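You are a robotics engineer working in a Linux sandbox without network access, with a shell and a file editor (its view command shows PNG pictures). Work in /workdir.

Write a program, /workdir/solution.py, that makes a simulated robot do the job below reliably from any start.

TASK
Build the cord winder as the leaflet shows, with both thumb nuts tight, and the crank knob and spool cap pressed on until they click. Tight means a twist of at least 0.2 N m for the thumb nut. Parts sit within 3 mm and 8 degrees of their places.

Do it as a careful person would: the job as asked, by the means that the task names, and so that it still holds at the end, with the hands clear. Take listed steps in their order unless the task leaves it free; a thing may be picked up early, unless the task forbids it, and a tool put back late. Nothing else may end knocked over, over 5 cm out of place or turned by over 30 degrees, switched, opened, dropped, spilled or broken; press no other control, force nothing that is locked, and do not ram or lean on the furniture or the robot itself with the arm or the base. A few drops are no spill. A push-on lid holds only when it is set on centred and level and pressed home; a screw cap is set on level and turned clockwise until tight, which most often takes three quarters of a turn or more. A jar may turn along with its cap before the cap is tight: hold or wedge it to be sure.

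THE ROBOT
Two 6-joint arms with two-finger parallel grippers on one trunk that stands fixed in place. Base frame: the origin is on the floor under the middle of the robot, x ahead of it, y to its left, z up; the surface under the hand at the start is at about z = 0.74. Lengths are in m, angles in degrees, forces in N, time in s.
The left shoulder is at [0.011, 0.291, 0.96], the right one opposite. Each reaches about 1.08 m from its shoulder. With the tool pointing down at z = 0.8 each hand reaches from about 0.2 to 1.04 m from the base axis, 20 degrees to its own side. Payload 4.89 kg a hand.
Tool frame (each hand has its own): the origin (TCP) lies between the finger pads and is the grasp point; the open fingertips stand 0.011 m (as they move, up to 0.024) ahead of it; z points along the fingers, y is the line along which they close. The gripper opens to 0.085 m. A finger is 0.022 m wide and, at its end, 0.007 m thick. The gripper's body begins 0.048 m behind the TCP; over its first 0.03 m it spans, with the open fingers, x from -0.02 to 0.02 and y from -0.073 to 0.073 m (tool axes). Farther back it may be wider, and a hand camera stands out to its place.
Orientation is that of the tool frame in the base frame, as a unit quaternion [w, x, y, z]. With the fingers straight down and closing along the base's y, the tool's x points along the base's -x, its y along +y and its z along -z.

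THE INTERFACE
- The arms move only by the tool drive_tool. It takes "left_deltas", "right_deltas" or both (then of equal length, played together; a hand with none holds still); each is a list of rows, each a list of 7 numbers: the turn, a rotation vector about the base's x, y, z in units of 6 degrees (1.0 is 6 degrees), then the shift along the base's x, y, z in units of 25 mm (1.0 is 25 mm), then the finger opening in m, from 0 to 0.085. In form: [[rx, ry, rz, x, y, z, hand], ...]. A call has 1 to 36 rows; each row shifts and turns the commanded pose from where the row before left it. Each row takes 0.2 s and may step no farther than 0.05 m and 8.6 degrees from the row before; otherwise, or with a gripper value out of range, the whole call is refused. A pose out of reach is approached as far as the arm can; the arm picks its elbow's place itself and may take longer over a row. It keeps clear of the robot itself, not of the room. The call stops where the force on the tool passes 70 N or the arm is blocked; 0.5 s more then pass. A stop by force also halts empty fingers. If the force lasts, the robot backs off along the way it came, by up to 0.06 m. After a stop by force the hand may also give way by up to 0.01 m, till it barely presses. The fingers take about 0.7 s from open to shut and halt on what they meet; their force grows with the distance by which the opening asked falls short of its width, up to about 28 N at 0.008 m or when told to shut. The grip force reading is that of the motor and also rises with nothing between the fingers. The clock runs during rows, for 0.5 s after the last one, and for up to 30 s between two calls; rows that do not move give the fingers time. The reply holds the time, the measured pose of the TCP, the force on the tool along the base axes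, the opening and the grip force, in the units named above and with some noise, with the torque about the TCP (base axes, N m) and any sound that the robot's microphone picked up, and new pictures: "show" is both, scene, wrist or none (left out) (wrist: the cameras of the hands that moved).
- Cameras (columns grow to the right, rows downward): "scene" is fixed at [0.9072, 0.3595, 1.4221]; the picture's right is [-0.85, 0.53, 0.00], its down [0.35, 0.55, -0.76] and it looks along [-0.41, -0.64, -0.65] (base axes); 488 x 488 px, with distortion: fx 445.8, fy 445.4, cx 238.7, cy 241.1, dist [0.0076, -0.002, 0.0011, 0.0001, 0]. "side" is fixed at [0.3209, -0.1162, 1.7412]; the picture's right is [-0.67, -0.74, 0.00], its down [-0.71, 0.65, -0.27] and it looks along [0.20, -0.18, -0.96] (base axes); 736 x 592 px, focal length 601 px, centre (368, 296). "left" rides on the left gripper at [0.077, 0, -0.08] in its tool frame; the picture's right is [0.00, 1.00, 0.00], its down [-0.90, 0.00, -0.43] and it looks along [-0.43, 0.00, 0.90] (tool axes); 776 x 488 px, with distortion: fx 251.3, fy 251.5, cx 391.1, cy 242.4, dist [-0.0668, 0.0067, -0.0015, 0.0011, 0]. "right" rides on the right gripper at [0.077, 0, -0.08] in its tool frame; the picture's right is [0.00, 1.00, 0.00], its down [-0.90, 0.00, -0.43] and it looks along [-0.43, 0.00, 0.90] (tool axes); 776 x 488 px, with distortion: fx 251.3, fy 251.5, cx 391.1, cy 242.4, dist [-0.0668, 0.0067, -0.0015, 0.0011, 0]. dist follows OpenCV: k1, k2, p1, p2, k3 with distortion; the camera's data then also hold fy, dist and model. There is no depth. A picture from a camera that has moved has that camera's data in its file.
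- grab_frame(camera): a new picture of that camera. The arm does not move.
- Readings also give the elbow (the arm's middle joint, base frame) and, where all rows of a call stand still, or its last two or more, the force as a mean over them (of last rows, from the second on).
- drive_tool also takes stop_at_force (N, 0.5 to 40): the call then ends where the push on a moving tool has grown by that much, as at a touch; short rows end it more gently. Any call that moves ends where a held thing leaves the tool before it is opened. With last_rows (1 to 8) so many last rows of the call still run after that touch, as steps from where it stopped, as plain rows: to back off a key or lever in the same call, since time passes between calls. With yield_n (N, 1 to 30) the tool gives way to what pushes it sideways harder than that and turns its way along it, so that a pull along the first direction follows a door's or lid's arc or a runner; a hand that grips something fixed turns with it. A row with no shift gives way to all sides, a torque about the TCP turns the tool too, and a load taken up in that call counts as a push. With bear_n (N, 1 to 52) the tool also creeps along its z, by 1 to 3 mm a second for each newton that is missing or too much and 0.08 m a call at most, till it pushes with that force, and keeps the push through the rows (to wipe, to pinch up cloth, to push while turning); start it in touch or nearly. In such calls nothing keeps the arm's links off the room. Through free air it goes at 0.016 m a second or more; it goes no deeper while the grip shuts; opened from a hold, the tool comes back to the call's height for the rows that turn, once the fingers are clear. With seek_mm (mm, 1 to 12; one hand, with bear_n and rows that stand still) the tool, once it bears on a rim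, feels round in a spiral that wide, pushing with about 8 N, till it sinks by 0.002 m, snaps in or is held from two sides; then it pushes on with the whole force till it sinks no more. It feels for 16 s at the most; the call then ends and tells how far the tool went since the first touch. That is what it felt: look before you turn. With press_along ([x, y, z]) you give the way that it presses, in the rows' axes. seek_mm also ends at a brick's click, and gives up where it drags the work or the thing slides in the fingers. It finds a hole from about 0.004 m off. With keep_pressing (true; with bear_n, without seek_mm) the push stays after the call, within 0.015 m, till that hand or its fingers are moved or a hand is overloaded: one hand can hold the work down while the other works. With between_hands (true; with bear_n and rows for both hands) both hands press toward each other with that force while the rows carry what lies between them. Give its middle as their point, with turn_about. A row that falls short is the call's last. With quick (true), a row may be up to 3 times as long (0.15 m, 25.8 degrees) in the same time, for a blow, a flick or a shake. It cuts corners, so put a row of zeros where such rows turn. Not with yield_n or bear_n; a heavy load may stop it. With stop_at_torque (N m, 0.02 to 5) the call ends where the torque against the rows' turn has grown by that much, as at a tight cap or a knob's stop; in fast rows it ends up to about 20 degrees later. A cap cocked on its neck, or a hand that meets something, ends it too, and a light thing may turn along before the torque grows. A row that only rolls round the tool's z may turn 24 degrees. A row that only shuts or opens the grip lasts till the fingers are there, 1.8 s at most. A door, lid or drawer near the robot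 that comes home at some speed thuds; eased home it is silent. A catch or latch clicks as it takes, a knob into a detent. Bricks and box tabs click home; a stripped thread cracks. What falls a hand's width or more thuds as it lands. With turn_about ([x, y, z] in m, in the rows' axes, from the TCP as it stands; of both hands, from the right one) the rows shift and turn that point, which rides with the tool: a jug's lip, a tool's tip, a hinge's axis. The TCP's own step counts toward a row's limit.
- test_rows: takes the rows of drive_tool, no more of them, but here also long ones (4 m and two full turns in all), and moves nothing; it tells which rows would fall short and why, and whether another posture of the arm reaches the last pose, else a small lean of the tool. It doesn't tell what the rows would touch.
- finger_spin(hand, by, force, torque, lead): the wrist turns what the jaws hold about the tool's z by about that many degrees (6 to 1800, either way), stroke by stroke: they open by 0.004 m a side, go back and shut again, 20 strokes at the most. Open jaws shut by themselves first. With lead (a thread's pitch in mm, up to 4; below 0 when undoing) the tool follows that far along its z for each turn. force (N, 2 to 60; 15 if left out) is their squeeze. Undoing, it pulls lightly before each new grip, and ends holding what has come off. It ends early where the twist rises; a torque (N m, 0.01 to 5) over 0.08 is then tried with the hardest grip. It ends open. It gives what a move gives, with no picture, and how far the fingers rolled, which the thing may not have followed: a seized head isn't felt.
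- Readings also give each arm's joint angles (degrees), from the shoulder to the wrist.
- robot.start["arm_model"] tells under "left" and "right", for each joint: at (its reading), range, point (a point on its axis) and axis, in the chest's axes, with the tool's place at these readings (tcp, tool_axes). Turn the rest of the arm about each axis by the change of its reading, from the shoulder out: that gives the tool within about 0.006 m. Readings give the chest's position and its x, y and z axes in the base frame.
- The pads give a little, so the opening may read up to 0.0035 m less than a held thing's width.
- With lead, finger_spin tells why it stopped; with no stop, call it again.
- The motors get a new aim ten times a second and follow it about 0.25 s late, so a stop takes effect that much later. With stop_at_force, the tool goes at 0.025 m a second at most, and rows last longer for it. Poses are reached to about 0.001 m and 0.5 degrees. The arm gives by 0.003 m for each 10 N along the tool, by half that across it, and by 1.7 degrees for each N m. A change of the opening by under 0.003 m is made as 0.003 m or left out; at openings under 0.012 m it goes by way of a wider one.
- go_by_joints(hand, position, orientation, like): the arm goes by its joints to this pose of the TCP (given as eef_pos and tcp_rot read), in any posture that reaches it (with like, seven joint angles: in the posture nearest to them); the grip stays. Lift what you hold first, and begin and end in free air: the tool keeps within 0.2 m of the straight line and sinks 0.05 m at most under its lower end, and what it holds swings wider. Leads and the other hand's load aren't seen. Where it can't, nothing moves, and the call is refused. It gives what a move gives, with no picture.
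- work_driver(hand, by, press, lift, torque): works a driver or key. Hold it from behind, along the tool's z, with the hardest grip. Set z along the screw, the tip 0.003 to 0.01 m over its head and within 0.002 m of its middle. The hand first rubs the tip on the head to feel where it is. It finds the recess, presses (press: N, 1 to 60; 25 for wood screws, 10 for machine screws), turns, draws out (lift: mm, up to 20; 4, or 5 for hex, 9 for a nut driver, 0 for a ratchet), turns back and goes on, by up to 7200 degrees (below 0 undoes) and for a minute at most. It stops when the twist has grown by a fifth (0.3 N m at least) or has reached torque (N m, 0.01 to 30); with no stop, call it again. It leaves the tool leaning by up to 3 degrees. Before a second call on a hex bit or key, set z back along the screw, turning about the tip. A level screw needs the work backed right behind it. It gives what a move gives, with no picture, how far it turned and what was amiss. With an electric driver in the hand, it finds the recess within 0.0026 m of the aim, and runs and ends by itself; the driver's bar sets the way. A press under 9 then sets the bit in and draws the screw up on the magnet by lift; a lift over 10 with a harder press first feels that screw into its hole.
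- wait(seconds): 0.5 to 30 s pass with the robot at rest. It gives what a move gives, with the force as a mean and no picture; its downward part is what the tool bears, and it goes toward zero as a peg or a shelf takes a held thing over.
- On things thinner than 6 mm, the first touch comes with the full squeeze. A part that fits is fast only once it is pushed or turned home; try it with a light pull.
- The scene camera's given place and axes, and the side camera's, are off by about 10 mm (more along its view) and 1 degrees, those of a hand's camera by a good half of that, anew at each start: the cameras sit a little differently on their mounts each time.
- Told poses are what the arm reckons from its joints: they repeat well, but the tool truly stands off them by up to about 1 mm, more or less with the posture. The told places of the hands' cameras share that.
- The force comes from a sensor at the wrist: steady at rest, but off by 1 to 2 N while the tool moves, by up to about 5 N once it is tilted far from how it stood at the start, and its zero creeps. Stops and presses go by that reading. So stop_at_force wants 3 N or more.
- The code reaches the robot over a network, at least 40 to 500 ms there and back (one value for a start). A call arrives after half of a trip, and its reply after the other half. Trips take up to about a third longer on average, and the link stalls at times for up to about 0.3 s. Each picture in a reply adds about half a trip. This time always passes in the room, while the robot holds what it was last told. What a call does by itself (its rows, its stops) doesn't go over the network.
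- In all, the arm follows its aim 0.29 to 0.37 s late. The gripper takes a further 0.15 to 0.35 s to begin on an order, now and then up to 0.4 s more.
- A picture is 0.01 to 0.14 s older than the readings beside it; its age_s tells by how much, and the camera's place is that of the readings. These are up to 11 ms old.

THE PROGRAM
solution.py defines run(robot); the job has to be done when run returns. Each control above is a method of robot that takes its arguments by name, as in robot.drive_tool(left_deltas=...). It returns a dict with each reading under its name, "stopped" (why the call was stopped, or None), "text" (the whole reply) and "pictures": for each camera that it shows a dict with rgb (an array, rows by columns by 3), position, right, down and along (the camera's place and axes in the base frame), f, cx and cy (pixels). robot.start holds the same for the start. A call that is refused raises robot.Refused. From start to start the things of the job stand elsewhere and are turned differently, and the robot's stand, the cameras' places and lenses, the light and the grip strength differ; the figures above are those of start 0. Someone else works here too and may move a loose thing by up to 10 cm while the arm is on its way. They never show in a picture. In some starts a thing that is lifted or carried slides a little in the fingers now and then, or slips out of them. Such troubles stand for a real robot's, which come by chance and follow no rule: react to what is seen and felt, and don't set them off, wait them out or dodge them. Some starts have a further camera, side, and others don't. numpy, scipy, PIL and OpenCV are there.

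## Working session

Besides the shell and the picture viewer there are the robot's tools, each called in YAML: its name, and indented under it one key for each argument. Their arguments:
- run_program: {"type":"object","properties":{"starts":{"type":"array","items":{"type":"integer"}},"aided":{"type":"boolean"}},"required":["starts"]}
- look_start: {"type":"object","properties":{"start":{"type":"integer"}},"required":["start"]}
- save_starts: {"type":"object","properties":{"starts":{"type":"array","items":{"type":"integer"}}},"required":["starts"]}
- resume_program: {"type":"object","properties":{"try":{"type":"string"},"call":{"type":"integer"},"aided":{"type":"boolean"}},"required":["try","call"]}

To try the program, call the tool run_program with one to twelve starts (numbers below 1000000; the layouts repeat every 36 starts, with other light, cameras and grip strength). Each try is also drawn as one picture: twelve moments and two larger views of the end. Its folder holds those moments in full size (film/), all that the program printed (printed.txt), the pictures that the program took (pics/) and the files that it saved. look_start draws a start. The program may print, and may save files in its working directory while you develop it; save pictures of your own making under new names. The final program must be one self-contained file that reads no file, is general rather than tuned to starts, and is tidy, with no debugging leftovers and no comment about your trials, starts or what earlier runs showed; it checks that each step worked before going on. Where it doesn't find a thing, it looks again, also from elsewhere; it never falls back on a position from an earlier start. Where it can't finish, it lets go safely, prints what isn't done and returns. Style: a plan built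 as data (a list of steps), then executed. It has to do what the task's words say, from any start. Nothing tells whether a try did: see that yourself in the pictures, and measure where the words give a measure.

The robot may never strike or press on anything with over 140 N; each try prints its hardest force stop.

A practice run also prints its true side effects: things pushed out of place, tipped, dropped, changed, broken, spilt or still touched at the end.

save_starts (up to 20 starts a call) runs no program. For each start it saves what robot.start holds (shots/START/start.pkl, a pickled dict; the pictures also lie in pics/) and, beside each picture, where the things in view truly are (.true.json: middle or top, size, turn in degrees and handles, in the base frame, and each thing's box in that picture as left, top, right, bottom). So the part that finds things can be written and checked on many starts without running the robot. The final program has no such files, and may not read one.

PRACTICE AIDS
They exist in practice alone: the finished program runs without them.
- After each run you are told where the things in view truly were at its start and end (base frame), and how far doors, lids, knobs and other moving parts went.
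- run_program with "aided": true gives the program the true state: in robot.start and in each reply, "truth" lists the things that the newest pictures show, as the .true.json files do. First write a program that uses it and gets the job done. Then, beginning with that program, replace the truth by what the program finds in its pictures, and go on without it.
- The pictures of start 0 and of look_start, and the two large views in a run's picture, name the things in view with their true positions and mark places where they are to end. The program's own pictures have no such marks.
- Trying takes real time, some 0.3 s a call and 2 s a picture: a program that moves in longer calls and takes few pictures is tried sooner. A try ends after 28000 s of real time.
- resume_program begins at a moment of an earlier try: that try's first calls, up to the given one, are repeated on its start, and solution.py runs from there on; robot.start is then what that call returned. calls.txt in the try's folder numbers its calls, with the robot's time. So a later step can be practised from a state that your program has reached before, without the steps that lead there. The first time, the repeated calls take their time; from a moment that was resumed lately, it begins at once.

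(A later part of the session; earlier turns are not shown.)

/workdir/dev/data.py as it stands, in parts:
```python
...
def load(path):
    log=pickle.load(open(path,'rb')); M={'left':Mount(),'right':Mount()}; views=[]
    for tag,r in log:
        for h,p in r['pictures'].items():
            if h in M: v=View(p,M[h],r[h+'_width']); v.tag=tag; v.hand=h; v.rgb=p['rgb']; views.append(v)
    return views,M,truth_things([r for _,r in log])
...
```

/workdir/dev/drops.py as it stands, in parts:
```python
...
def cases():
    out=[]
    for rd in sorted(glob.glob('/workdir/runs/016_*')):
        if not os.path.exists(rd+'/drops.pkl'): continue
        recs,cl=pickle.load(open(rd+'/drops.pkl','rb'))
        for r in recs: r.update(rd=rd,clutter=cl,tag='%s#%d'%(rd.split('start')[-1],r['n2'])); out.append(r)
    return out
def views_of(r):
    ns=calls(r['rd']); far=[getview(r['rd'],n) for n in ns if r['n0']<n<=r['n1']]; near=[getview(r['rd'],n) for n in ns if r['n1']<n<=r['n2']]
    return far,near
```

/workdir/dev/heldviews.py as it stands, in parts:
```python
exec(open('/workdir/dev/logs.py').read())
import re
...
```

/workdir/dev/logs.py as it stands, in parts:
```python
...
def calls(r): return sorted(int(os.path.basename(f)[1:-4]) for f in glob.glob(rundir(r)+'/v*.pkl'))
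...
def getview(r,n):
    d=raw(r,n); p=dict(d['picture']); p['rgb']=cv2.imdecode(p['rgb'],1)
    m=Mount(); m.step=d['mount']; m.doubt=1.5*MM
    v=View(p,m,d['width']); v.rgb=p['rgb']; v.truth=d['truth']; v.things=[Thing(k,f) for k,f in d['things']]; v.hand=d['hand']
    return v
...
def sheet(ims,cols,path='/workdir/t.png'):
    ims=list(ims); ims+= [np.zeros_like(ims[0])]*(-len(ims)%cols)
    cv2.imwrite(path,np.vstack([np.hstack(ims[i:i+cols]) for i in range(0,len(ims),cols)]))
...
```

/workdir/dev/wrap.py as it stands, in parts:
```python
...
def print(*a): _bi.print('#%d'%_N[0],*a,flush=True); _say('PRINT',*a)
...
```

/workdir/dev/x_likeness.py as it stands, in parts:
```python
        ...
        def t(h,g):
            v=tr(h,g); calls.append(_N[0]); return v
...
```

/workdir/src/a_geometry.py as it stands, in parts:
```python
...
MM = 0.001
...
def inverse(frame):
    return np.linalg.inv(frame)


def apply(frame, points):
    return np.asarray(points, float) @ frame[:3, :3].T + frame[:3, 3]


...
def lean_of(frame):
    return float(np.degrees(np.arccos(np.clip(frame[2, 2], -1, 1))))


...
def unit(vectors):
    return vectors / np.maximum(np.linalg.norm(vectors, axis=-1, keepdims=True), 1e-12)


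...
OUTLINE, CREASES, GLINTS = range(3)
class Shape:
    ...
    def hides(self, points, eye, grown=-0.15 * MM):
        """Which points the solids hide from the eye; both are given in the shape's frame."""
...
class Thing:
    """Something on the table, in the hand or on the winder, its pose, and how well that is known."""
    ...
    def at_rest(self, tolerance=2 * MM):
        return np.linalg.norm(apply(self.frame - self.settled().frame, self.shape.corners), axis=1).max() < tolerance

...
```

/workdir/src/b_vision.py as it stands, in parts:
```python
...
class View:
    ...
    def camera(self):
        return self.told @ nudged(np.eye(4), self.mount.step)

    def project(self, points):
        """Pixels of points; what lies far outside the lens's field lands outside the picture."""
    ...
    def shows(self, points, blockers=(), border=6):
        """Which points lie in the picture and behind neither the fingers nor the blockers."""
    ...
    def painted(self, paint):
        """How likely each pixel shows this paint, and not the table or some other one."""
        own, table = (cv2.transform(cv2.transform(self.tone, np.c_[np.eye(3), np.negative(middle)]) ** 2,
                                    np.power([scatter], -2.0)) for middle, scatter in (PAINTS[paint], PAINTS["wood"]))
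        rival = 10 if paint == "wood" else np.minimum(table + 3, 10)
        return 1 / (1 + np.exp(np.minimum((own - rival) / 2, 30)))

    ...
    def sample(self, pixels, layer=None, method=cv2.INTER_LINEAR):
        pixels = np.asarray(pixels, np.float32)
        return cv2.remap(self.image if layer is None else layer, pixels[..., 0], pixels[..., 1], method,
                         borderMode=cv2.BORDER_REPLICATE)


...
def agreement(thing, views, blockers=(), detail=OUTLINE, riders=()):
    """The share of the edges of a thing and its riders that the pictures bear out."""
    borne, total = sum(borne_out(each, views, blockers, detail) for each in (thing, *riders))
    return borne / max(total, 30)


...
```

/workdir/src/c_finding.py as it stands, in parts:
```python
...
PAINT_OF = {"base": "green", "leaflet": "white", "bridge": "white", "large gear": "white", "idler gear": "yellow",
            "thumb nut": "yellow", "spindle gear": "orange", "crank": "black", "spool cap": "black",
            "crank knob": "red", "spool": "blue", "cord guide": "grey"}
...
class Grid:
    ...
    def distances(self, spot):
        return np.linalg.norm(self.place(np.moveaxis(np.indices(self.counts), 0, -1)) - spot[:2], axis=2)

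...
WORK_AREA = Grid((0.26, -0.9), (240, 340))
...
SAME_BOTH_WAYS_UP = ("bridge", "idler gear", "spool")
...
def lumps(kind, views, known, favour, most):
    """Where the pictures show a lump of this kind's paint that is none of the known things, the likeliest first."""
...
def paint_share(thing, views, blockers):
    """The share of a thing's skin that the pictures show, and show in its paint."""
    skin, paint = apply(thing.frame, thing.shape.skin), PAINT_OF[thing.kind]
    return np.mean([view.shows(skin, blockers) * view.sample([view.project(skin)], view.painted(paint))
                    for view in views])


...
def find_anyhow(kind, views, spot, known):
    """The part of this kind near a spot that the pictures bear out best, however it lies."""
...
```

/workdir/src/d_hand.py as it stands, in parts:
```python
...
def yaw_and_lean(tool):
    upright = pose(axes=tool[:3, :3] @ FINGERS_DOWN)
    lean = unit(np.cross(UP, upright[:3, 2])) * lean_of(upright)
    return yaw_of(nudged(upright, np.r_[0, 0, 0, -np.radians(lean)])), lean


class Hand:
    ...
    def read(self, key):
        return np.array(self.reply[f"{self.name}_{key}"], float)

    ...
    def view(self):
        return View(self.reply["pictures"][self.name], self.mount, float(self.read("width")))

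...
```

```bash
cd /workdir; for s in 128 133; do echo == $s; grep -n -B3 -A3 -E "stopped|passed|blocked" runs/038_start$s/dev.log | cut -c1-330; done; grep -h skip runs/038_*/dev.log
```

```text
== 128
99-#168 t960    drive_ left {'stop_at_force': 6} [770.2 404.6 817.7] F [0.9 0.6 0.3] w85.3   
100-#170 t967    drive_ left {'stop_at_force': 6} [741.3 364.4 823.1] F [0.7 1.4 0.8] w85.3   
101-#171 t972 EX crank knob False [762. 366. 758.] [762.3 363.2 763.2] lean 93 agr 0.29 paint 0.68
102:#173 t989    drive_ left {} [972.8 331.6 898.3] F [-5.6 -0.2 13.2] w84.4  stopped in row 4 (left hand): the force on the tool passed its limit at 91 N (the readings are from after the stop) stops so far: 1, the hardest at 91 N
103-#174 t992    drive_ left {} [970.9 331.7 900. ] F [-2.5 -1.4  0.5] w85.3   stops so far: 1, the hardest at 91 N
104-#174 t992 skip large gear [0.9 0.4 0.7] the left hand did not get where it was sent
105:#175 t993    drive_ left {} [962.5 339.5 904. ] F [-1.1 -1.3  1.2] w86.1  stopped in row 4 (left hand): the force on the tool passed its limit at 70 N (the readings are from after the stop) stops so far: 2, the hardest at 91 N
106-#176 t994    drive_ left {} [962.1 339.8 904.5] F [-0.9 -0.8  0.6] w85.7   stops so far: 2, the hardest at 91 N
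107-#177 t997    drive_ left {} [906.  391.4 895.3] F [ 2.2  0.8 -0.5] w85.3   stops so far: 2, the hardest at 91 N
108-#178 t1001    drive_ left {} [847.  420.2 894.8] F [ 1.6  0.6 -0.6] w85.3   stops so far: 2, the hardest at 91 N
== 133
5-#17 t80 STEP collect x cpu 47 rss 264
6-#21 t102 skip crank [ 0.3 -0.7  0.7] the right hand did not get where it was sent
7-#24 t111 skip crank [ 0.4 -0.6  0.7] the right hand did not get where it was sent
8:#27 t116    drive_ right {} [ 336.  -647.   865.3] F [2.6 1.4 2.2] w85.7  stopped in row 5 (right hand): the force on the tool passed its limit at 70 N (the readings are from after the stop) stops so far: 1, the hardest at 70 N
9-#28 t117    drive_ right {} [ 335.9 -647.   865.4] F [2.2 1.6 3.1] w86.1   stops so far: 1, the hardest at 70 N
10-#29 t122    drive_ right {} [ 334.8 -582.6  863.4] F [-0.4  1.6 11.6] w85.7   stops so far: 1, the hardest at 70 N
11-#30 t127    drive_ right {} [ 396.  -602.5  856.4] F [ 0.   0.5 -0.6] w85.1   stops so far: 1, the hardest at 70 N
#174 t992 skip large gear [0.9 0.4 0.7] the left hand did not get where it was sent
#21 t102 skip crank [ 0.3 -0.7  0.7] the right hand did not get where it was sent
#24 t111 skip crank [ 0.4 -0.6  0.7] the right hand did not get where it was sent
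```

```bash
cd /workdir && cat > /tmp/b.py <<'EOF'
exec(open('/workdir/dev/logs.py').read())
ims=[]
for r,ns in (('38_128',(171,173,174,175,177,178)),('38_133',(19,21,24,27,28,29))):
    C=calls(r)
    for n in ns:
        n=min(C,key=lambda c:abs(c-n));v=getview(r,n)
        im=cv2.resize(v.rgb[...,::-1],None,fx=.55,fy=.55,interpolation=cv2.INTER_AREA)[::-1,::-1].copy()
        cv2.putText(im,'%s #%d %s yaw %.0f'%(r,n,(v.tool[:3,3]*1000).astype(int),yaw_and_lean(v.tool)[0]),(4,16),0,.5,(0,255,255),1);ims.append(im)
sheet(ims,3)
EOF
python /tmp/b.py; sed -n 100,125p runs/038_start128/dev.log | cut -c1-200;  sed -n 1,16p runs/038_start133/dev.log | cut -c1-200
```

```text
#170 t967    drive_ left {'stop_at_force': 6} [741.3 364.4 823.1] F [0.7 1.4 0.8] w85.3   
#171 t972 EX crank knob False [762. 366. 758.] [762.3 363.2 763.2] lean 93 agr 0.29 paint 0.68
#173 t989    drive_ left {} [972.8 331.6 898.3] F [-5.6 -0.2 13.2] w84.4  stopped in row 4 (left hand): the force on the tool passed its limit at 91 N (the readings are from after the stop) stops so f
#174 t992    drive_ left {} [970.9 331.7 900. ] F [-2.5 -1.4  0.5] w85.3   stops so far: 1, the hardest at 91 N
#174 t992 skip large gear [0.9 0.4 0.7] the left hand did not get where it was sent
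#175 t993    drive_ left {} [962.5 339.5 904. ] F [-1.1 -1.3  1.2] w86.1  stopped in row 4 (left hand): the force on the tool passed its limit at 70 N (the readings are from after the stop) stops so f
#176 t994    drive_ left {} [962.1 339.8 904.5] F [-0.9 -0.8  0.6] w85.7   stops so far: 2, the hardest at 91 N
#177 t997    drive_ left {} [906.  391.4 895.3] F [ 2.2  0.8 -0.5] w85.3   stops so far: 2, the hardest at 91 N
#178 t1001    drive_ left {} [847.  420.2 894.8] F [ 1.6  0.6 -0.6] w85.3   stops so far: 2, the hardest at 91 N
#179 t1006    drive_ left {} [893.4 466.3 895. ] F [ 1.1  0.9 -0.9] w85.3   stops so far: 2, the hardest at 91 N
#179 t1006 EX bridge False [886. 426. 746.] [907.2 529.6 746.8] lean 6 agr 0.39 paint 0.80
#180 t1029    drive_ left {} [893.2 466.3 860.6] F [1.3 1.2 0.5] w85.3   stops so far: 2, the hardest at 91 N
#181 t1033    drive_ left {} [808.1 412.4 843.3] F [ 0.9  0.7 -0.4] w85.3   stops so far: 2, the hardest at 91 N
#182 t1036    drive_ left {'stop_at_force': 6} [807.7 412.9 818.8] F [0.7 0.7 0.2] w85.3   stops so far: 2, the hardest at 91 N
#183 t1040    drive_ left {} [905.8 392.3 860.7] F [0.5 1.  0.5] w85.3   stops so far: 2, the hardest at 91 N
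#183 t1040 EX large gear False [886. 426. 746.] [905.1 416.8 765.9] lean 92 agr 0.18 paint 0.71
#183 t1040 PRINT The cord winder is built.
#184 t1066    drive_ left {} [905.5 392.3 879.6] F [ 1.2  0.9 -1.2] w85.3   stops so far: 2, the hardest at 91 N
#185 t1070    drive_ left {} [ 360.7  519.7 1048.7] F [ 1.4  0.3 -0.7] w85.3   stops so far: 2, the hardest at 91 N
#185 t1070 END cpu 495
#0 t0 STEP draw_near base cpu 0 rss 90
#14 t36 survey [-0.5  7.4  7.1  6.7  2.   1.4] [ 0.  -1.5 -3.   8.3  6.4 -5.7] 13 missing []
#14 t36 STEP study_base base cpu 43 rss 261
#17 t80  mount [-0.5 -1.6 -2.9  8.2  7.1 -5.4]
#17 t80 STEP collect x cpu 47 rss 264
#21 t102 skip crank [ 0.3 -0.7  0.7] the right hand did not get where it was sent
#24 t111 skip crank [ 0.4 -0.6  0.7] the right hand did not get where it was sent
#27 t116    drive_ right {} [ 336.  -647.   865.3] F [2.6 1.4 2.2] w85.7  stopped in row 5 (right hand): the force on the tool passed its limit at 70 N (the readings are from after the stop) stops so 
#28 t117    drive_ right {} [ 335.9 -647.   865.4] F [2.2 1.6 3.1] w86.1   stops so far: 1, the hardest at 70 N
#29 t122    drive_ right {} [ 334.8 -582.6  863.4] F [-0.4  1.6 11.6] w85.7   stops so far: 1, the hardest at 70 N
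#30 t127    drive_ right {} [ 396.  -602.5  856.4] F [ 0.   0.5 -0.6] w85.1   stops so far: 1, the hardest at 70 N
#30 t127 EX spool cap False [ 358. -614.  746.] [ 398.6 -601.9  745.2] lean 120 agr 0.27 paint 0.51
#31 t142    drive_ right {} [ 834.7 -569.8  843.5] F [-0.4  0.2 -1. ] w85.1   stops so far: 1, the hardest at 70 N
#32 t145    drive_ right {'stop_at_force': 6} [ 834.4 -570.1  821.8] F [ 0.5  0.8 -0.5] w85.1   stops so far: 1, the hardest at 70 N
#33 t149    drive_ right {} [ 770.5 -582.7  844.1] F [-0.3  0.6 -0.7] w85.1   stops so far: 1, the hardest at 70 N
#34 t152    drive_ right {'stop_at_force': 6} [ 770.4 -582.4  821.1] F [ 1.1  0.9 -0.1] w85.1   stops so far: 1, the hardest at 70 N
```

View /workdir/t.png

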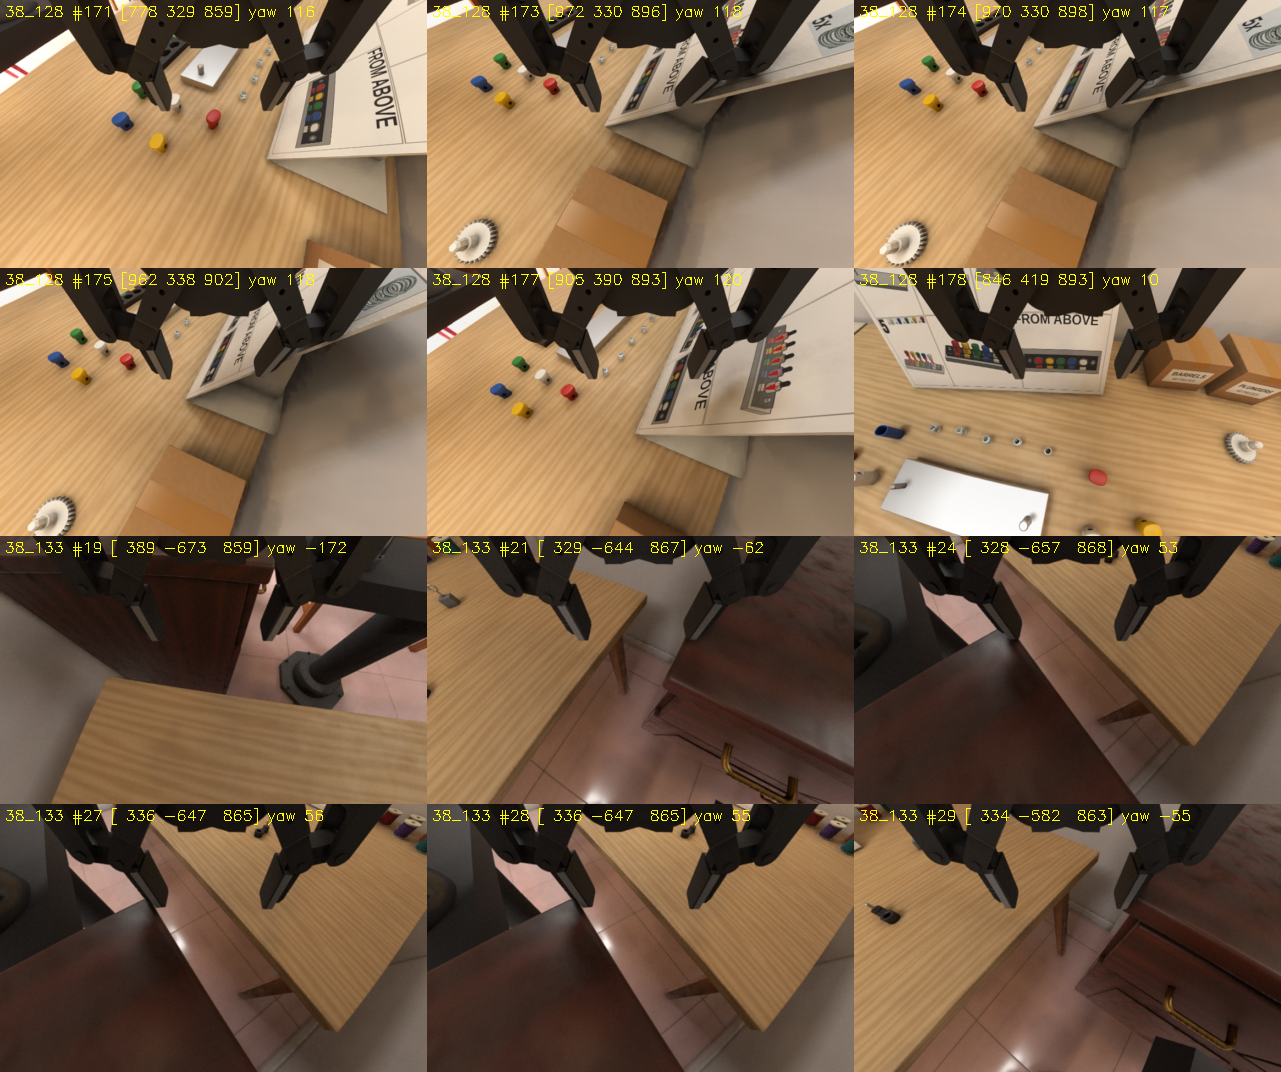

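```bash
cd /workdir; cat dev/drops.py; cat > dev/drop_fits.py <<'EOF'
exec(open('/workdir/dev/drops.py').read())
half=int(sys.argv[1]);out={}
for i,r in list(enumerate(cases()))[half::2]:
    far,near=views_of(r); k=r['kind']; known=[t for j,t in enumerate(near[0].things) if j!=r['index']]; tc=np.array(r['truth']['centre'])
    spot,*_=lumps(k,near,known,WORK_AREA.distances(r['spot'])<.03,1)+[r['spot']]
    b=find_anyhow(k,near,spot,known)
    tilt=r['truth']['tilt']; tilt=min(tilt,180-tilt) if k in SAME_BOTH_WAYS_UP else tilt
    out[i]=(b.frame,np.abs(b.middle-tc).max()<.0025 and abs(lean_of(b.frame)-tilt)<5)
    pickle.dump(out,open('/workdir/dev/drop_fits%d.pkl'%half,'wb'))
EOF
export OMP_NUM_THREADS=1 OPENBLAS_NUM_THREADS=1; (nohup python dev/drop_fits.py 0 > /tmp/d0.txt 2>&1 &) ; (nohup python dev/drop_fits.py 1 > /tmp/d1.txt 2>&1 &); grep -h " EX " runs/038_*/dev.log | sed 's/^#[0-9]* t[0-9]* EX //' | sed -E 's/\[[^]]*\] //' | sort | awk '{print}' | sed 's/  */ /g' | cut -c1-90 | grep False | awk '{ if ($(NF-2)>0.27) print }'
```

```text
exec(open('/workdir/dev/logs.py').read())
def cases():
    out=[]
    for rd in sorted(glob.glob('/workdir/runs/016_*')):
        if not os.path.exists(rd+'/drops.pkl'): continue
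        recs,cl=pickle.load(open(rd+'/drops.pkl','rb'))
        for r in recs: r.update(rd=rd,clutter=cl,tag='%s#%d'%(rd.split('start')[-1],r['n2'])); out.append(r)
    return out
def views_of(r):
    ns=calls(r['rd']); far=[getview(r['rd'],n) for n in ns if r['n0']<n<=r['n1']]; near=[getview(r['rd'],n) for n in ns if r['n1']<n<=r['n2']]
    return far,near
bridge False [1026.3 502.7 757. ] lean 13 agr 0.44 paint 0.74
bridge False [1182.2 -46.7 796.5] lean 60 agr 0.28 paint 0.30
bridge False [1211. -88.8 738. ] lean 13 agr 0.34 paint 0.00
bridge False [819.6 538.9 759.8] lean 20 agr 0.30 paint 0.97
bridge False [907.2 529.6 746.8] lean 6 agr 0.39 paint 0.80
bridge False [977.8 483.4 750.9] lean 21 agr 0.38 paint 0.78
cord guide False [1052.4 -38.9 766.8] lean 63 agr 0.36 paint 0.07
cord guide False [1093.8 -2. 803.3] lean 38 agr 0.44 paint 0.11
cord guide False [1177.2 -30.5 790. ] lean 26 agr 0.86 paint 0.01
cord guide False [1184.6 -13. 769.1] lean 22 agr 0.59 paint 0.00
cord guide False [1201.6 -28.8 771.7] lean 27 agr 0.29 paint 0.00
crank knob False [ 639.5 -237.4 758.3] lean 29 agr 0.29 paint 0.17
crank knob False [ 776.1 -382. 751.6] lean 68 agr 0.28 paint 0.08
crank knob False [761. 366.1 763.3] lean 88 agr 0.29 paint 0.71
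crank knob False [762.3 363.2 763.2] lean 93 agr 0.29 paint 0.68
crank knob False [812.2 411.6 760.6] lean 155 agr 0.38 paint 0.80
crank knob False [858.1 364. 766.4] lean 106 agr 0.33 paint 0.68
crank knob False [908.5 361.7 763.9] lean 1 agr 0.41 paint 0.79
crank knob False [909.2 411.8 758.9] lean 179 agr 0.31 paint 0.83
large gear False [1090.8 14.1 769. ] lean 140 agr 0.34 paint 0.12
large gear False [1164.8 -1.7 779.6] lean 31 agr 0.42 paint 0.00
large gear False [1166.8 -39.3 802.2] lean 34 agr 0.30 paint 0.39
large gear False [1169.2 -18. 786.6] lean 27 agr 0.69 paint 0.01
spindle gear False [862. -87.8 748.8] lean 91 agr 0.29 paint 0.00
spindle gear False [865.8 95.8 781. ] lean 1 agr 0.44 paint 0.09
spool cap False [ 939.3 -263.3 749.3] lean 81 agr 0.54 paint 0.18
spool cap False [1035.3 -482.3 749.3] lean 108 agr 0.74 paint 0.02
thumb nut False [ 803.1 -107.2 745.3] lean 93 agr 0.60 paint 0.13
thumb nut False [732. -73.5 741.3] lean 168 agr 0.52 paint 0.11
thumb nut False [797.9 -37.8 750.8] lean 94 agr 0.30 paint 0.24
thumb nut False [811.5 -14. 751.8] lean 95 agr 0.41 paint 0.23
thumb nut False [853.7 339.5 766.5] lean 78 agr 0.30 paint 0.89
thumb nut False [855.3 289.4 768.6] lean 102 agr 0.38 paint 0.88
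thumb nut False [861.5 -34.8 749.4] lean 32 agr 0.61 paint 0.12
thumb nut False [908.9 -8.4 744. ] lean 159 agr 0.42 paint 0.11
```

```bash
cd /workdir && cat > dev/like.py <<'EOF'
exec(open('/workdir/dev/drops.py').read())
def all_cases(drops=True):
    for rd in sorted(glob.glob('/workdir/runs/038_*')):
        for r in pickle.load(open(rd+'/likeness.pkl','rb')):
            views=[getview(rd,n) for n in r['calls']]; T=views[0].things
            others=[t for j,t in enumerate(T) if j!=r['index'] or not r['true']]
            f=Thing(r['kind'],r['frame']); tr=[t for v in views for t in v.truth if NAMES.get(t['name'],t['name'])==r['kind']]
            d=min([np.linalg.norm(np.array(t['centre'])-f.middle) for t in tr]+[1])
            label='T' if d<.004 else ('x' if d<.03 else 'F')
            if not r['true'] and d<.03: label='x'
            yield '%s#%d'%(rd[-3:],r['calls'][-1]),label,f,views,others
    if drops:
        F={}
        for h in (0,1): F.update(pickle.load(open('/workdir/dev/drop_fits%d.pkl'%h,'rb')))
        for i,r in enumerate(cases()):
            if i in F:
                far,near=views_of(r)
                yield r['tag'],'D' if F[i][1] else 'x',Thing(r['kind'],F[i][0]),near,[t for j,t in enumerate(near[0].things) if j!=r['index']]
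def sil(thing,view,blockers):
    eye,rad=view.camera[:3,3],thing.shape.radius
    sight=unit(thing.middle-eye); right=unit(np.cross(view.camera[:3,1],sight)); down=np.cross(sight,right)
    span=np.linspace(-1,1,61)*(rad+12*MM); u,w=np.meshgrid(span,span)
    pts=thing.middle+u.reshape(-1,1)*right+w.reshape(-1,1)*down
    back=inverse(thing.frame); far=apply(back,eye+(pts-eye)*3); le=apply(back,eye)
    inside=thing.shape.hides(far,le,-0.5*MM); a=thing.shape.hides(far,le,2*MM); b=thing.shape.hides(far,le,8*MM)
    shown=view.shows(pts,blockers); p=view.sample([view.project(pts)],view.painted(PAINT_OF[thing.kind]))[0]
    return inside.sum(),(inside&shown).sum(),(p*inside*shown).sum(),(b&~a&shown).sum(),(p*(b&~a)*shown).sum()
if __name__=='__main__':
    out=[]
    for tag,label,f,views,others in all_cases(len(sys.argv)>1):
        out.append(dict(tag=tag,label=label,kind=f.kind,mid=f.middle,lean=lean_of(f.frame),rest=f.at_rest(),agr=[agreement(f,[v],others) for v in views],agrs=agreement(f,views,others),cre=agreement(f,views,others,GLINTS),paint=paint_share(f,views,others),sil=np.array([sil(f,v,others) for v in views])))
    pickle.dump(out,open('/workdir/dev/like.pkl','wb'))
EOF
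export OMP_NUM_THREADS=1 OPENBLAS_NUM_THREADS=1; time python dev/like.py; cat > /tmp/c.py <<'EOF'
import pickle,numpy as np
R=pickle.load(open('/workdir/dev/like.pkl','rb'))
for r in R:
    s=r['sil'].astype(float); r['in']=s[:,2].sum()/max(s[:,1].sum(),1); r['out']=s[:,4].sum()/max(s[:,3].sum(),1); r['shown']=s[:,1].sum()/s[:,0].sum()
for k in sorted({r['kind'] for r in R}):
    print('==',k)
    for r in sorted([r for r in R if r['kind']==k],key=lambda r:(r['label'] in 'TD',r['agrs']*min(1,2*r['paint']))):
        m=r['agrs']*min(1,2*r['paint'])
        if r['label']=='F' and m<0.2: continue
        print('  %-8s %s lean %3.0f rest %d old %.2f agr %.2f cre %.2f paint %.2f in %.2f out %.2f shown %.2f'%(r['tag'],r['label'],r['lean'],r['rest'],m,r['agrs'],r['cre'],r['paint'],r['in'],r['out'],r['shown']), np.round(r['agr'],2))
EOF
python /tmp/c.py
```

```text
== bridge
  146#201  F lean  20 rest 0 old 0.30 agr 0.30 cre 0.31 paint 0.97 in 0.97 out 0.49 shown 1.00 [0.07 0.4  0.36]
  147#170  F lean  21 rest 0 old 0.38 agr 0.38 cre 0.41 paint 0.78 in 0.90 out 0.30 shown 0.93 [0.4  0.34 0.42]
  128#179  F lean   6 rest 0 old 0.39 agr 0.39 cre 0.44 paint 0.80 in 0.86 out 0.41 shown 0.97 [0.29 0.35 0.48]
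  133#169  F lean  13 rest 0 old 0.44 agr 0.44 cre 0.46 paint 0.74 in 0.99 out 0.33 shown 0.83 [0.5  0.38 0.39]
  148#78   T lean   0 rest 1 old 0.67 agr 0.67 cre 0.71 paint 0.80 in 0.82 out 0.00 shown 1.00 [0.63 0.6  0.77]
  147#75   T lean   0 rest 1 old 0.69 agr 0.69 cre 0.74 paint 0.85 in 0.87 out 0.00 shown 1.00 [0.58 0.86 0.65]
  144#78   T lean   0 rest 1 old 0.72 agr 0.72 cre 0.76 paint 0.86 in 0.88 out 0.00 shown 1.00 [0.67 0.7  0.81]
  146#109  T lean   0 rest 1 old 0.73 agr 0.73 cre 0.79 paint 0.84 in 0.88 out 0.01 shown 1.00 [0.65 0.81 0.74]
  128#101  T lean   0 rest 1 old 0.76 agr 0.76 cre 0.80 paint 0.73 in 0.72 out 0.01 shown 1.00 [0.64 0.68 0.95]
  133#78   T lean   0 rest 1 old 0.77 agr 0.77 cre 0.81 paint 0.87 in 0.88 out 0.00 shown 1.00 [0.84 0.79 0.69]
== cord guide
  146#58   F lean  55 rest 0 old 0.26 agr 0.26 cre 0.21 paint 0.56 in 0.97 out 0.53 shown 0.62 [0.15 0.41 0.  ]
  148#27   T lean   0 rest 1 old 0.40 agr 0.40 cre 0.32 paint 0.78 in 0.80 out 0.03 shown 1.00 [0.45 0.31 0.44]
  147#42   T lean   0 rest 1 old 0.57 agr 0.57 cre 0.46 paint 0.77 in 0.79 out 0.06 shown 1.00 [0.61 0.61 0.49]
  144#69   T lean   0 rest 1 old 0.62 agr 0.62 cre 0.50 paint 0.84 in 0.89 out 0.02 shown 1.00 [0.59 0.69 0.59]
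  133#36   T lean   0 rest 1 old 0.64 agr 0.64 cre 0.50 paint 0.85 in 0.88 out 0.02 shown 1.00 [0.62 0.7  0.6 ]
  128#27   T lean   0 rest 1 old 0.64 agr 0.64 cre 0.50 paint 0.79 in 0.82 out 0.03 shown 1.00 [0.61 0.71 0.6 ]
  146#106  T lean   0 rest 1 old 0.70 agr 0.70 cre 0.59 paint 0.76 in 0.79 out 0.09 shown 1.00 [0.65 0.83 0.62]
== crank
  133#42   x lean 154 rest 0 old 0.10 agr 0.18 cre 0.17 paint 0.28 in 0.36 out 0.05 shown 0.84 [0.26 0.14 0.16]
  148#33   T lean   0 rest 1 old 0.51 agr 0.51 cre 0.46 paint 0.68 in 0.68 out 0.06 shown 1.00 [0.47 0.49 0.58]
  144#75   T lean   0 rest 1 old 0.59 agr 0.59 cre 0.53 paint 0.72 in 0.73 out 0.03 shown 1.00 [0.54 0.52 0.71]
  128#33   T lean   0 rest 1 old 0.60 agr 0.60 cre 0.54 paint 0.73 in 0.75 out 0.04 shown 1.00 [0.61 0.51 0.69]
  147#27   T lean   0 rest 1 old 0.60 agr 0.60 cre 0.54 paint 0.74 in 0.73 out 0.06 shown 1.00 [0.69 0.53 0.59]
== crank knob
  146#82   x lean 178 rest 0 old 0.00 agr 0.00 cre 0.00 paint 0.00 in 0.61 out 0.00 shown 0.00 [0. 0. 0.]
  147#63   x lean   0 rest 1 old 0.00 agr 0.00 cre 0.00 paint 0.00 in 0.61 out 0.00 shown 0.07 [0. 0. 0.]
  148#120  x lean 178 rest 0 old 0.00 agr 0.00 cre 0.00 paint 0.00 in 0.64 out 0.00 shown 0.01 [0. 0. 0.]
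  133#63   x lean  71 rest 0 old 0.04 agr 0.22 cre 0.24 paint 0.09 in 0.11 out 0.00 shown 0.15 [0.6  0.07 0.13]
  128#80   x lean  68 rest 0 old 0.04 agr 0.28 cre 0.27 paint 0.08 in 0.10 out 0.00 shown 0.16 [0.22 0.1  0.62]
  144#96   x lean  29 rest 0 old 0.10 agr 0.29 cre 0.24 paint 0.17 in 0.24 out 0.04 shown 0.18 [0.22 0.58 0.1 ]
  128#171  F lean  93 rest 0 old 0.29 agr 0.29 cre 0.31 paint 0.68 in 0.79 out 0.05 shown 1.00 [0.39 0.3  0.15]
  144#185  F lean  88 rest 0 old 0.29 agr 0.29 cre 0.30 paint 0.71 in 0.83 out 0.06 shown 1.00 [0.18 0.26 0.45]
  133#166  F lean 179 rest 0 old 0.31 agr 0.31 cre 0.30 paint 0.83 in 0.87 out 0.07 shown 1.00 [0.35 0.25 0.33]
  147#167  F lean 106 rest 0 old 0.33 agr 0.33 cre 0.33 paint 0.68 in 0.78 out 0.04 shown 1.00 [0.32 0.31 0.37]
  148#186  F lean 155 rest 0 old 0.38 agr 0.38 cre 0.37 paint 0.80 in 0.83 out 0.08 shown 1.00 [0.47 0.22 0.45]
  146#198  F lean   1 rest 0 old 0.41 agr 0.41 cre 0.32 paint 0.79 in 0.82 out 0.07 shown 1.00 [0.41 0.39 0.41]
  148#114  T lean   0 rest 1 old 0.60 agr 0.60 cre 0.49 paint 0.75 in 0.85 out 0.00 shown 1.00 [0.64 0.68 0.46]
  147#57   T lean   0 rest 1 old 0.71 agr 0.71 cre 0.59 paint 0.71 in 0.84 out 0.00 shown 1.00 [0.74 0.78 0.62]
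  144#90   T lean   0 rest 1 old 0.72 agr 0.72 cre 0.61 paint 0.76 in 0.88 out 0.00 shown 1.00 [0.76 0.76 0.63]
  133#57   T lean   0 rest 1 old 0.74 agr 0.74 cre 0.64 paint 0.76 in 0.88 out 0.00 shown 1.00 [0.74 0.77 0.7 ]
  128#86   T lean   0 rest 1 old 0.74 agr 0.74 cre 0.64 paint 0.71 in 0.85 out 0.00 shown 1.00 [0.8  0.73 0.71]
  146#88   T lean   0 rest 1 old 0.81 agr 0.81 cre 0.65 paint 0.76 in 0.87 out 0.00 shown 1.00 [0.76 0.83 0.85]
== idler gear
  144#150  x lean  90 rest 1 old 0.11 agr 0.12 cre 0.11 paint 0.45 in 0.63 out 0.32 shown 0.99 [0.07 0.13 0.17]
  146#173  x lean   2 rest 0 old 0.57 agr 0.57 cre 0.58 paint 0.63 in 0.76 out 0.30 shown 0.86 [0.5  0.64 0.56]
  148#177  T lean   0 rest 1 old 0.35 agr 0.35 cre 0.37 paint 0.75 in 0.84 out 0.47 shown 0.94 [0.26 0.31 0.48]
  133#137  T lean   0 rest 0 old 0.45 agr 0.45 cre 0.49 paint 0.83 in 0.84 out 0.30 shown 1.00 [0.45 0.44 0.45]
  144#156  T lean   0 rest 1 old 0.53 agr 0.53 cre 0.55 paint 0.85 in 0.85 out 0.22 shown 1.00 [0.51 0.56 0.51]
  128#107  T lean   0 rest 1 old 0.55 agr 0.55 cre 0.57 paint 0.87 in 0.87 out 0.16 shown 1.00 [0.54 0.54 0.56]
  147#81   T lean   0 rest 1 old 0.55 agr 0.55 cre 0.57 paint 0.84 in 0.84 out 0.21 shown 1.00 [0.58 0.57 0.51]
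== large gear
  146#145  F lean  34 rest 0 old 0.23 agr 0.30 cre 0.29 paint 0.39 in 0.98 out 0.38 shown 0.42 [0.99 0.07 0.35]
  128#161  T lean   0 rest 1 old 0.34 agr 0.34 cre 0.35 paint 0.68 in 0.80 out 0.01 shown 1.00 [0.62 0.2  0.19]
  148#171  T lean   0 rest 1 old 0.36 agr 0.36 cre 0.39 paint 0.79 in 0.89 out 0.01 shown 1.00 [0.27 0.43 0.39]
  144#138  T lean   0 rest 1 old 0.51 agr 0.51 cre 0.53 paint 0.86 in 0.94 out 0.00 shown 1.00 [0.5  0.53 0.49]
  147#87   T lean   0 rest 1 old 0.51 agr 0.51 cre 0.54 paint 0.84 in 0.92 out 0.01 shown 1.00 [0.49 0.52 0.54]
  133#125  T lean   0 rest 1 old 0.55 agr 0.55 cre 0.55 paint 0.82 in 0.94 out 0.01 shown 0.93 [0.57 0.51 0.56]
  146#124  T lean   0 rest 1 old 0.65 agr 0.65 cre 0.67 paint 0.83 in 0.91 out 0.00 shown 1.00 [0.68 0.64 0.65]
== spindle gear
  148#164  x lean   0 rest 1 old 0.00 agr 0.00 cre 0.62 paint 0.01 in 0.74 out 0.00 shown 0.51 [0. 0. 0.]
  128#133  x lean   3 rest 0 old 0.03 agr 0.18 cre 0.24 paint 0.08 in 0.69 out 0.01 shown 0.51 [0.07 0.19 0.2 ]
  147#154  x lean   1 rest 0 old 0.08 agr 0.44 cre 0.37 paint 0.09 in 0.66 out 0.00 shown 0.51 [0.43 0.54 0.36]
  146#43   F lean  62 rest 0 old 0.20 agr 0.20 cre 0.21 paint 0.58 in 0.67 out 0.14 shown 0.97 [0.19 0.23 0.2 ]
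  148#158  T lean   0 rest 1 old 0.45 agr 0.45 cre 0.39 paint 0.80 in 0.87 out 0.00 shown 1.00 [0.44 0.49 0.4 ]
  147#157  T lean   1 rest 0 old 0.45 agr 0.45 cre 0.40 paint 0.75 in 0.81 out 0.00 shown 1.00 [0.57 0.57 0.2 ]
  144#111  T lean   0 rest 1 old 0.49 agr 0.49 cre 0.44 paint 0.83 in 0.92 out 0.00 shown 1.00 [0.49 0.52 0.47]
  133#93   T lean   0 rest 1 old 0.55 agr 0.55 cre 0.50 paint 0.85 in 0.92 out 0.01 shown 1.00 [0.62 0.53 0.5 ]
  128#136  T lean   0 rest 1 old 0.56 agr 0.56 cre 0.51 paint 0.80 in 0.91 out 0.01 shown 1.00 [0.58 0.57 0.54]
  146#176  T lean   0 rest 0 old 0.58 agr 0.58 cre 0.51 paint 0.75 in 0.82 out 0.00 shown 1.00 [0.39 0.69 0.66]
== spool
  133#51   x lean   0 rest 1 old 0.00 agr 0.00 cre 0.00 paint 0.00 in 0.87 out 0.00 shown 0.27 [0. 0. 0.]
  147#45   x lean   0 rest 1 old 0.00 agr 0.00 cre 0.00 paint 0.00 in 0.86 out 0.00 shown 0.26 [0. 0. 0.]
  148#63   x lean   0 rest 1 old 0.00 agr 0.00 cre 0.00 paint 0.00 in 0.72 out 0.00 shown 0.26 [0. 0. 0.]
  144#24   x lean  18 rest 0 old 0.02 agr 0.11 cre 0.11 paint 0.10 in 0.73 out 0.00 shown 0.30 [0.09 0.05 0.21]
  146#112  x lean  22 rest 0 old 0.09 agr 0.23 cre 0.21 paint 0.21 in 0.64 out 0.05 shown 0.27 [0.24 0.12 0.33]
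  128#98   x lean  51 rest 0 old 0.10 agr 0.19 cre 0.19 paint 0.25 in 0.55 out 0.13 shown 0.65 [0.16 0.33 0.09]
  148#58   T lean   0 rest 1 old 0.52 agr 0.52 cre 0.47 paint 0.81 in 0.85 out 0.00 shown 1.00 [0.54 0.5  0.52]
  144#36   T lean   0 rest 1 old 0.63 agr 0.63 cre 0.57 paint 0.86 in 0.92 out 0.00 shown 1.00 [0.67 0.63 0.6 ]
  147#51   T lean   0 rest 1 old 0.64 agr 0.64 cre 0.58 paint 0.82 in 0.87 out 0.00 shown 1.00 [0.62 0.6  0.68]
  128#92   T lean   0 rest 1 old 0.67 agr 0.67 cre 0.61 paint 0.83 in 0.89 out 0.00 shown 1.00 [0.67 0.62 0.71]
  133#48   T lean   0 rest 1 old 0.69 agr 0.69 cre 0.63 paint 0.84 in 0.90 out 0.00 shown 1.00 [0.68 0.66 0.73]
  146#118  T lean   0 rest 1 old 0.76 agr 0.76 cre 0.67 paint 0.76 in 0.81 out 0.00 shown 1.00 [0.74 0.74 0.79]
== spool cap
  133#69   x lean  81 rest 0 old 0.20 agr 0.54 cre 0.35 paint 0.18 in 0.23 out 0.06 shown 0.03 [0.43 0.68 0.5 ]
  133#30   F lean 120 rest 0 old 0.27 agr 0.27 cre 0.24 paint 0.51 in 0.65 out 0.29 shown 1.00 [0.3  0.29 0.25]
  148#108  T lean   0 rest 1 old 0.48 agr 0.48 cre 0.32 paint 0.52 in 0.54 out 0.07 shown 1.00 [0.65 0.78 0.01]
  147#33   T lean   0 rest 1 old 0.66 agr 0.66 cre 0.50 paint 0.75 in 0.77 out 0.05 shown 1.00 [0.5  0.73 0.75]
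  144#84   T lean   0 rest 1 old 0.75 agr 0.75 cre 0.59 paint 0.73 in 0.78 out 0.02 shown 1.00 [0.72 0.8  0.72]
  128#74   T lean   0 rest 1 old 0.78 agr 0.78 cre 0.59 paint 0.72 in 0.76 out 0.03 shown 1.00 [0.78 0.76 0.81]
  133#75   T lean   0 rest 1 old 0.80 agr 0.80 cre 0.63 paint 0.77 in 0.79 out 0.03 shown 1.00 [0.78 0.78 0.85]
  146#76   T lean   0 rest 1 old 0.83 agr 0.83 cre 0.62 paint 0.75 in 0.75 out 0.04 shown 1.00 [0.79 0.91 0.79]
== thumb nut
  147#135  x lean 159 rest 0 old 0.09 agr 0.42 cre 0.38 paint 0.11 in 0.62 out 0.21 shown 0.16 [0.5  0.31 0.  ]
  146#136  x lean 168 rest 0 old 0.11 agr 0.52 cre 0.47 paint 0.11 in 0.41 out 0.15 shown 0.27 [0.65 0.29 0.68]
  148#138  x lean  94 rest 0 old 0.14 agr 0.30 cre 0.25 paint 0.24 in 0.87 out 0.28 shown 0.13 [0.55 0.26 0.07]
  133#108  x lean  32 rest 0 old 0.15 agr 0.61 cre 0.38 paint 0.12 in 0.63 out 0.23 shown 0.04 [0.75 0.41 0.31]
  128#118  x lean  93 rest 0 old 0.15 agr 0.60 cre 0.47 paint 0.13 in 0.74 out 0.17 shown 0.07 [0.65 0.53 0.  ]
  147#117  x lean  95 rest 0 old 0.19 agr 0.41 cre 0.36 paint 0.23 in 0.77 out 0.24 shown 0.19 [0.2  0.67 0.36]
  144#144  F lean  67 rest 0 old 0.26 agr 0.26 cre 0.25 paint 0.50 in 0.88 out 0.45 shown 0.56 [0.34 0.29 0.16]
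  144#175  F lean  18 rest 0 old 0.26 agr 0.26 cre 0.25 paint 0.81 in 0.85 out 0.37 shown 1.00 [0.24 0.45 0.1 ]
  133#155  F lean  78 rest 0 old 0.30 agr 0.30 cre 0.25 paint 0.89 in 0.90 out 0.34 shown 1.00 [0.29 0.29 0.33]
  146#188  F lean 102 rest 0 old 0.38 agr 0.38 cre 0.30 paint 0.88 in 0.90 out 0.32 shown 1.00 [0.26 0.49 0.39]
  146#167  x lean  41 rest 1 old 0.48 agr 0.48 cre 0.40 paint 0.52 in 0.64 out 0.14 shown 0.82 [0.5  0.56 0.43]
  148#132  T lean   0 rest 1 old 0.35 agr 0.35 cre 0.36 paint 0.68 in 0.67 out 0.24 shown 1.00 [0.23 0.34 0.47]
  133#143  T lean   5 rest 0 old 0.39 agr 0.39 cre 0.40 paint 0.61 in 0.77 out 0.32 shown 0.79 [0.43 0.34 0.4 ]
  148#126  T lean   0 rest 1 old 0.39 agr 0.39 cre 0.38 paint 0.80 in 0.80 out 0.20 shown 1.00 [0.51 0.37 0.29]
  144#102  T lean   0 rest 1 old 0.47 agr 0.47 cre 0.46 paint 0.79 in 0.78 out 0.22 shown 1.00 [0.67 0.5  0.25]
  128#154  T lean   0 rest 1 old 0.48 agr 0.48 cre 0.45 paint 0.70 in 0.69 out 0.22 shown 1.00 [0.3  0.51 0.64]
  133#120  T lean   0 rest 1 old 0.49 agr 0.49 cre 0.48 paint 0.55 in 0.64 out 0.24 shown 0.81 [0.75 0.5  0.22]
  147#129  T lean   0 rest 1 old 0.51 agr 0.51 cre 0.47 paint 0.70 in 0.69 out 0.24 shown 1.00 [0.24 0.6  0.7 ]
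  144#162  T lean   0 rest 1 old 0.52 agr 0.52 cre 0.48 paint 0.85 in 0.85 out 0.18 shown 1.00 [0.35 0.59 0.62]
  128#124  T lean   0 rest 1 old 0.54 agr 0.54 cre 0.50 paint 0.61 in 0.60 out 0.20 shown 1.00 [0.41 0.55 0.66]
  147#147  T lean   0 rest 1 old 0.54 agr 0.54 cre 0.49 paint 0.57 in 0.59 out 0.21 shown 0.93 [0.69 0.55 0.32]
  146#142  T lean   0 rest 1 old 0.54 agr 0.54 cre 0.51 paint 0.69 in 0.67 out 0.19 shown 1.00 [0.28 0.64 0.7 ]
real	0m51.661s
user	0m32.360s
sys	0m0.487s
```

```bash
cd /workdir && export OMP_NUM_THREADS=1 OPENBLAS_NUM_THREADS=1; cat > /tmp/e.py <<'EOF'
import glob,cv2,numpy as np,re
for rd in sorted(glob.glob('/workdir/runs/03[1678]_*')+glob.glob('/workdir/runs/02[89]_*')):
    o=[]
    for h in ('left','right'):
        fs=sorted(glob.glob(rd+'/pics/*_%s.png'%h))[1:4] if h=='left' else sorted(glob.glob(rd+'/pics/*_%s.png'%h))[1:9]
        P=[]
        for f in fs:
            im=cv2.GaussianBlur(cv2.imread(f).astype(np.float32),(0,0),.6)
            g=np.sqrt((np.gradient(im,axis=0)**2+np.gradient(im,axis=1)**2).sum(2))
            P.append((np.percentile(g,99.5),np.median(g),np.median(im.mean(2))))
        o.append(np.median(P,0).round(1) if P else None)
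    print(rd.split('/')[-1],*o)
EOF
python /tmp/e.py
```

```text
028_start116 [ 73.2   3.  143.2] [ 73.8   2.2 115.3]
028_start117 [ 95.    4.  157.2] [ 87.7   2.5 133.4]
028_start118 [ 74.9   2.6 121.3] [ 76.5   2.7 118.4]
028_start119 [ 83.1   3.7 131.4] [ 98.5   2.5 131.9]
028_start120 [ 70.7   2.3 105.6] [ 75.8   2.  107.5]
028_start121 [ 68.3   2.2 115.9] [ 74.5   1.9 102.2]
028_start122 [ 98.7   3.  139.9] [ 80.2   2.3 118.8]
028_start123 [ 76.5   3.5 129.8] [ 86.5   3.  111.3]
029_start124 [105.1   2.7 128.6] [101.    2.3 118.3]
029_start125 [ 85.5   3.3 155.2] [ 86.7   2.5 136.4]
029_start126 [ 90.3   3.5 142.7] [ 72.5   3.6 126.7]
029_start127 [ 95.6   3.  158.2] [ 85.8   2.9 133.6]
029_start128 [ 82.8   2.6 144.8] [ 76.3   2.8 146.1]
029_start129 [ 85.7   3.5 127.5] [62.9  2.6 97.4]
029_start130 [ 76.2   2.9 140.2] [ 83.9   2.2 118.5]
029_start131 [ 85.7   3.7 125.4] [ 70.1   3.  105.6]
031_start132 [ 84.9   3.1 151. ] [ 68.1   2.3 132.2]
031_start133 [ 60.3   3.1 120.7] [ 69.4   2.6 112.1]
031_start134 [107.1   3.8 148.8] [ 81.7   2.9 119.8]
031_start135 [ 91.4   3.5 150.6] [ 94.5   2.3 141.6]
031_start136 [103.    3.4 150.2] [ 93.3   2.7 125.2]
031_start137 [ 70.3   2.8 137.2] [ 67.    1.9 117.2]
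031_start138 [ 72.2   3.8 131.1] [ 67.8   3.2 109.6]
031_start139 [ 73.7   3.3 108.7] [61.9  2.1 96.5]
036_start140 [ 74.2   3.5 137.2] [ 66.3   2.1 119.9]
036_start141 [ 96.2   3.5 148.9] [ 88.5   3.  129.2]
036_start142 [ 77.6   3.  113.2] [ 66.7   2.7 117.9]
036_start143 [ 70.1   2.4 114.7] [ 75.8   2.7 122.8]
036_start144 [ 89.2   2.8 129.6] [ 66.    2.9 120.1]
036_start145 [ 63.8   2.6 128.7] [ 71.7   2.2 108.4]
037_start146 [104.1   2.9 132.2] [ 83.2   2.5 123.9]
037_start147 [ 78.2   3.7 130.8] [ 59.8   2.5 105.7]
037_start148 [ 94.4   4.1 150.7] [44.   1.7 73.6]
037_start149 [ 82.3   3.4 126.5] [ 89.1   2.6 115.3]
037_start150 [ 92.3   3.7 141.8] [ 77.3   3.3 150.2]
037_start151 [ 81.4   4.  131.6] [102.1   3.3 163. ]
038_start128 [ 83.    2.6 144.7] [ 76.3   2.8 146.1]
038_start133 [ 60.6   3.1 120.7] [ 69.3   2.6 112. ]
038_start144 [ 89.3   2.8 129.4] [ 66.2   2.9 120.2]
038_start146 [104.3   2.9 132.2] [ 83.3   2.5 123.9]
038_start147 [ 78.5   3.7 130.8] [ 59.8   2.5 105.7]
038_start148 [ 94.5   4.1 150.8] [43.9  1.7 73.5]
```

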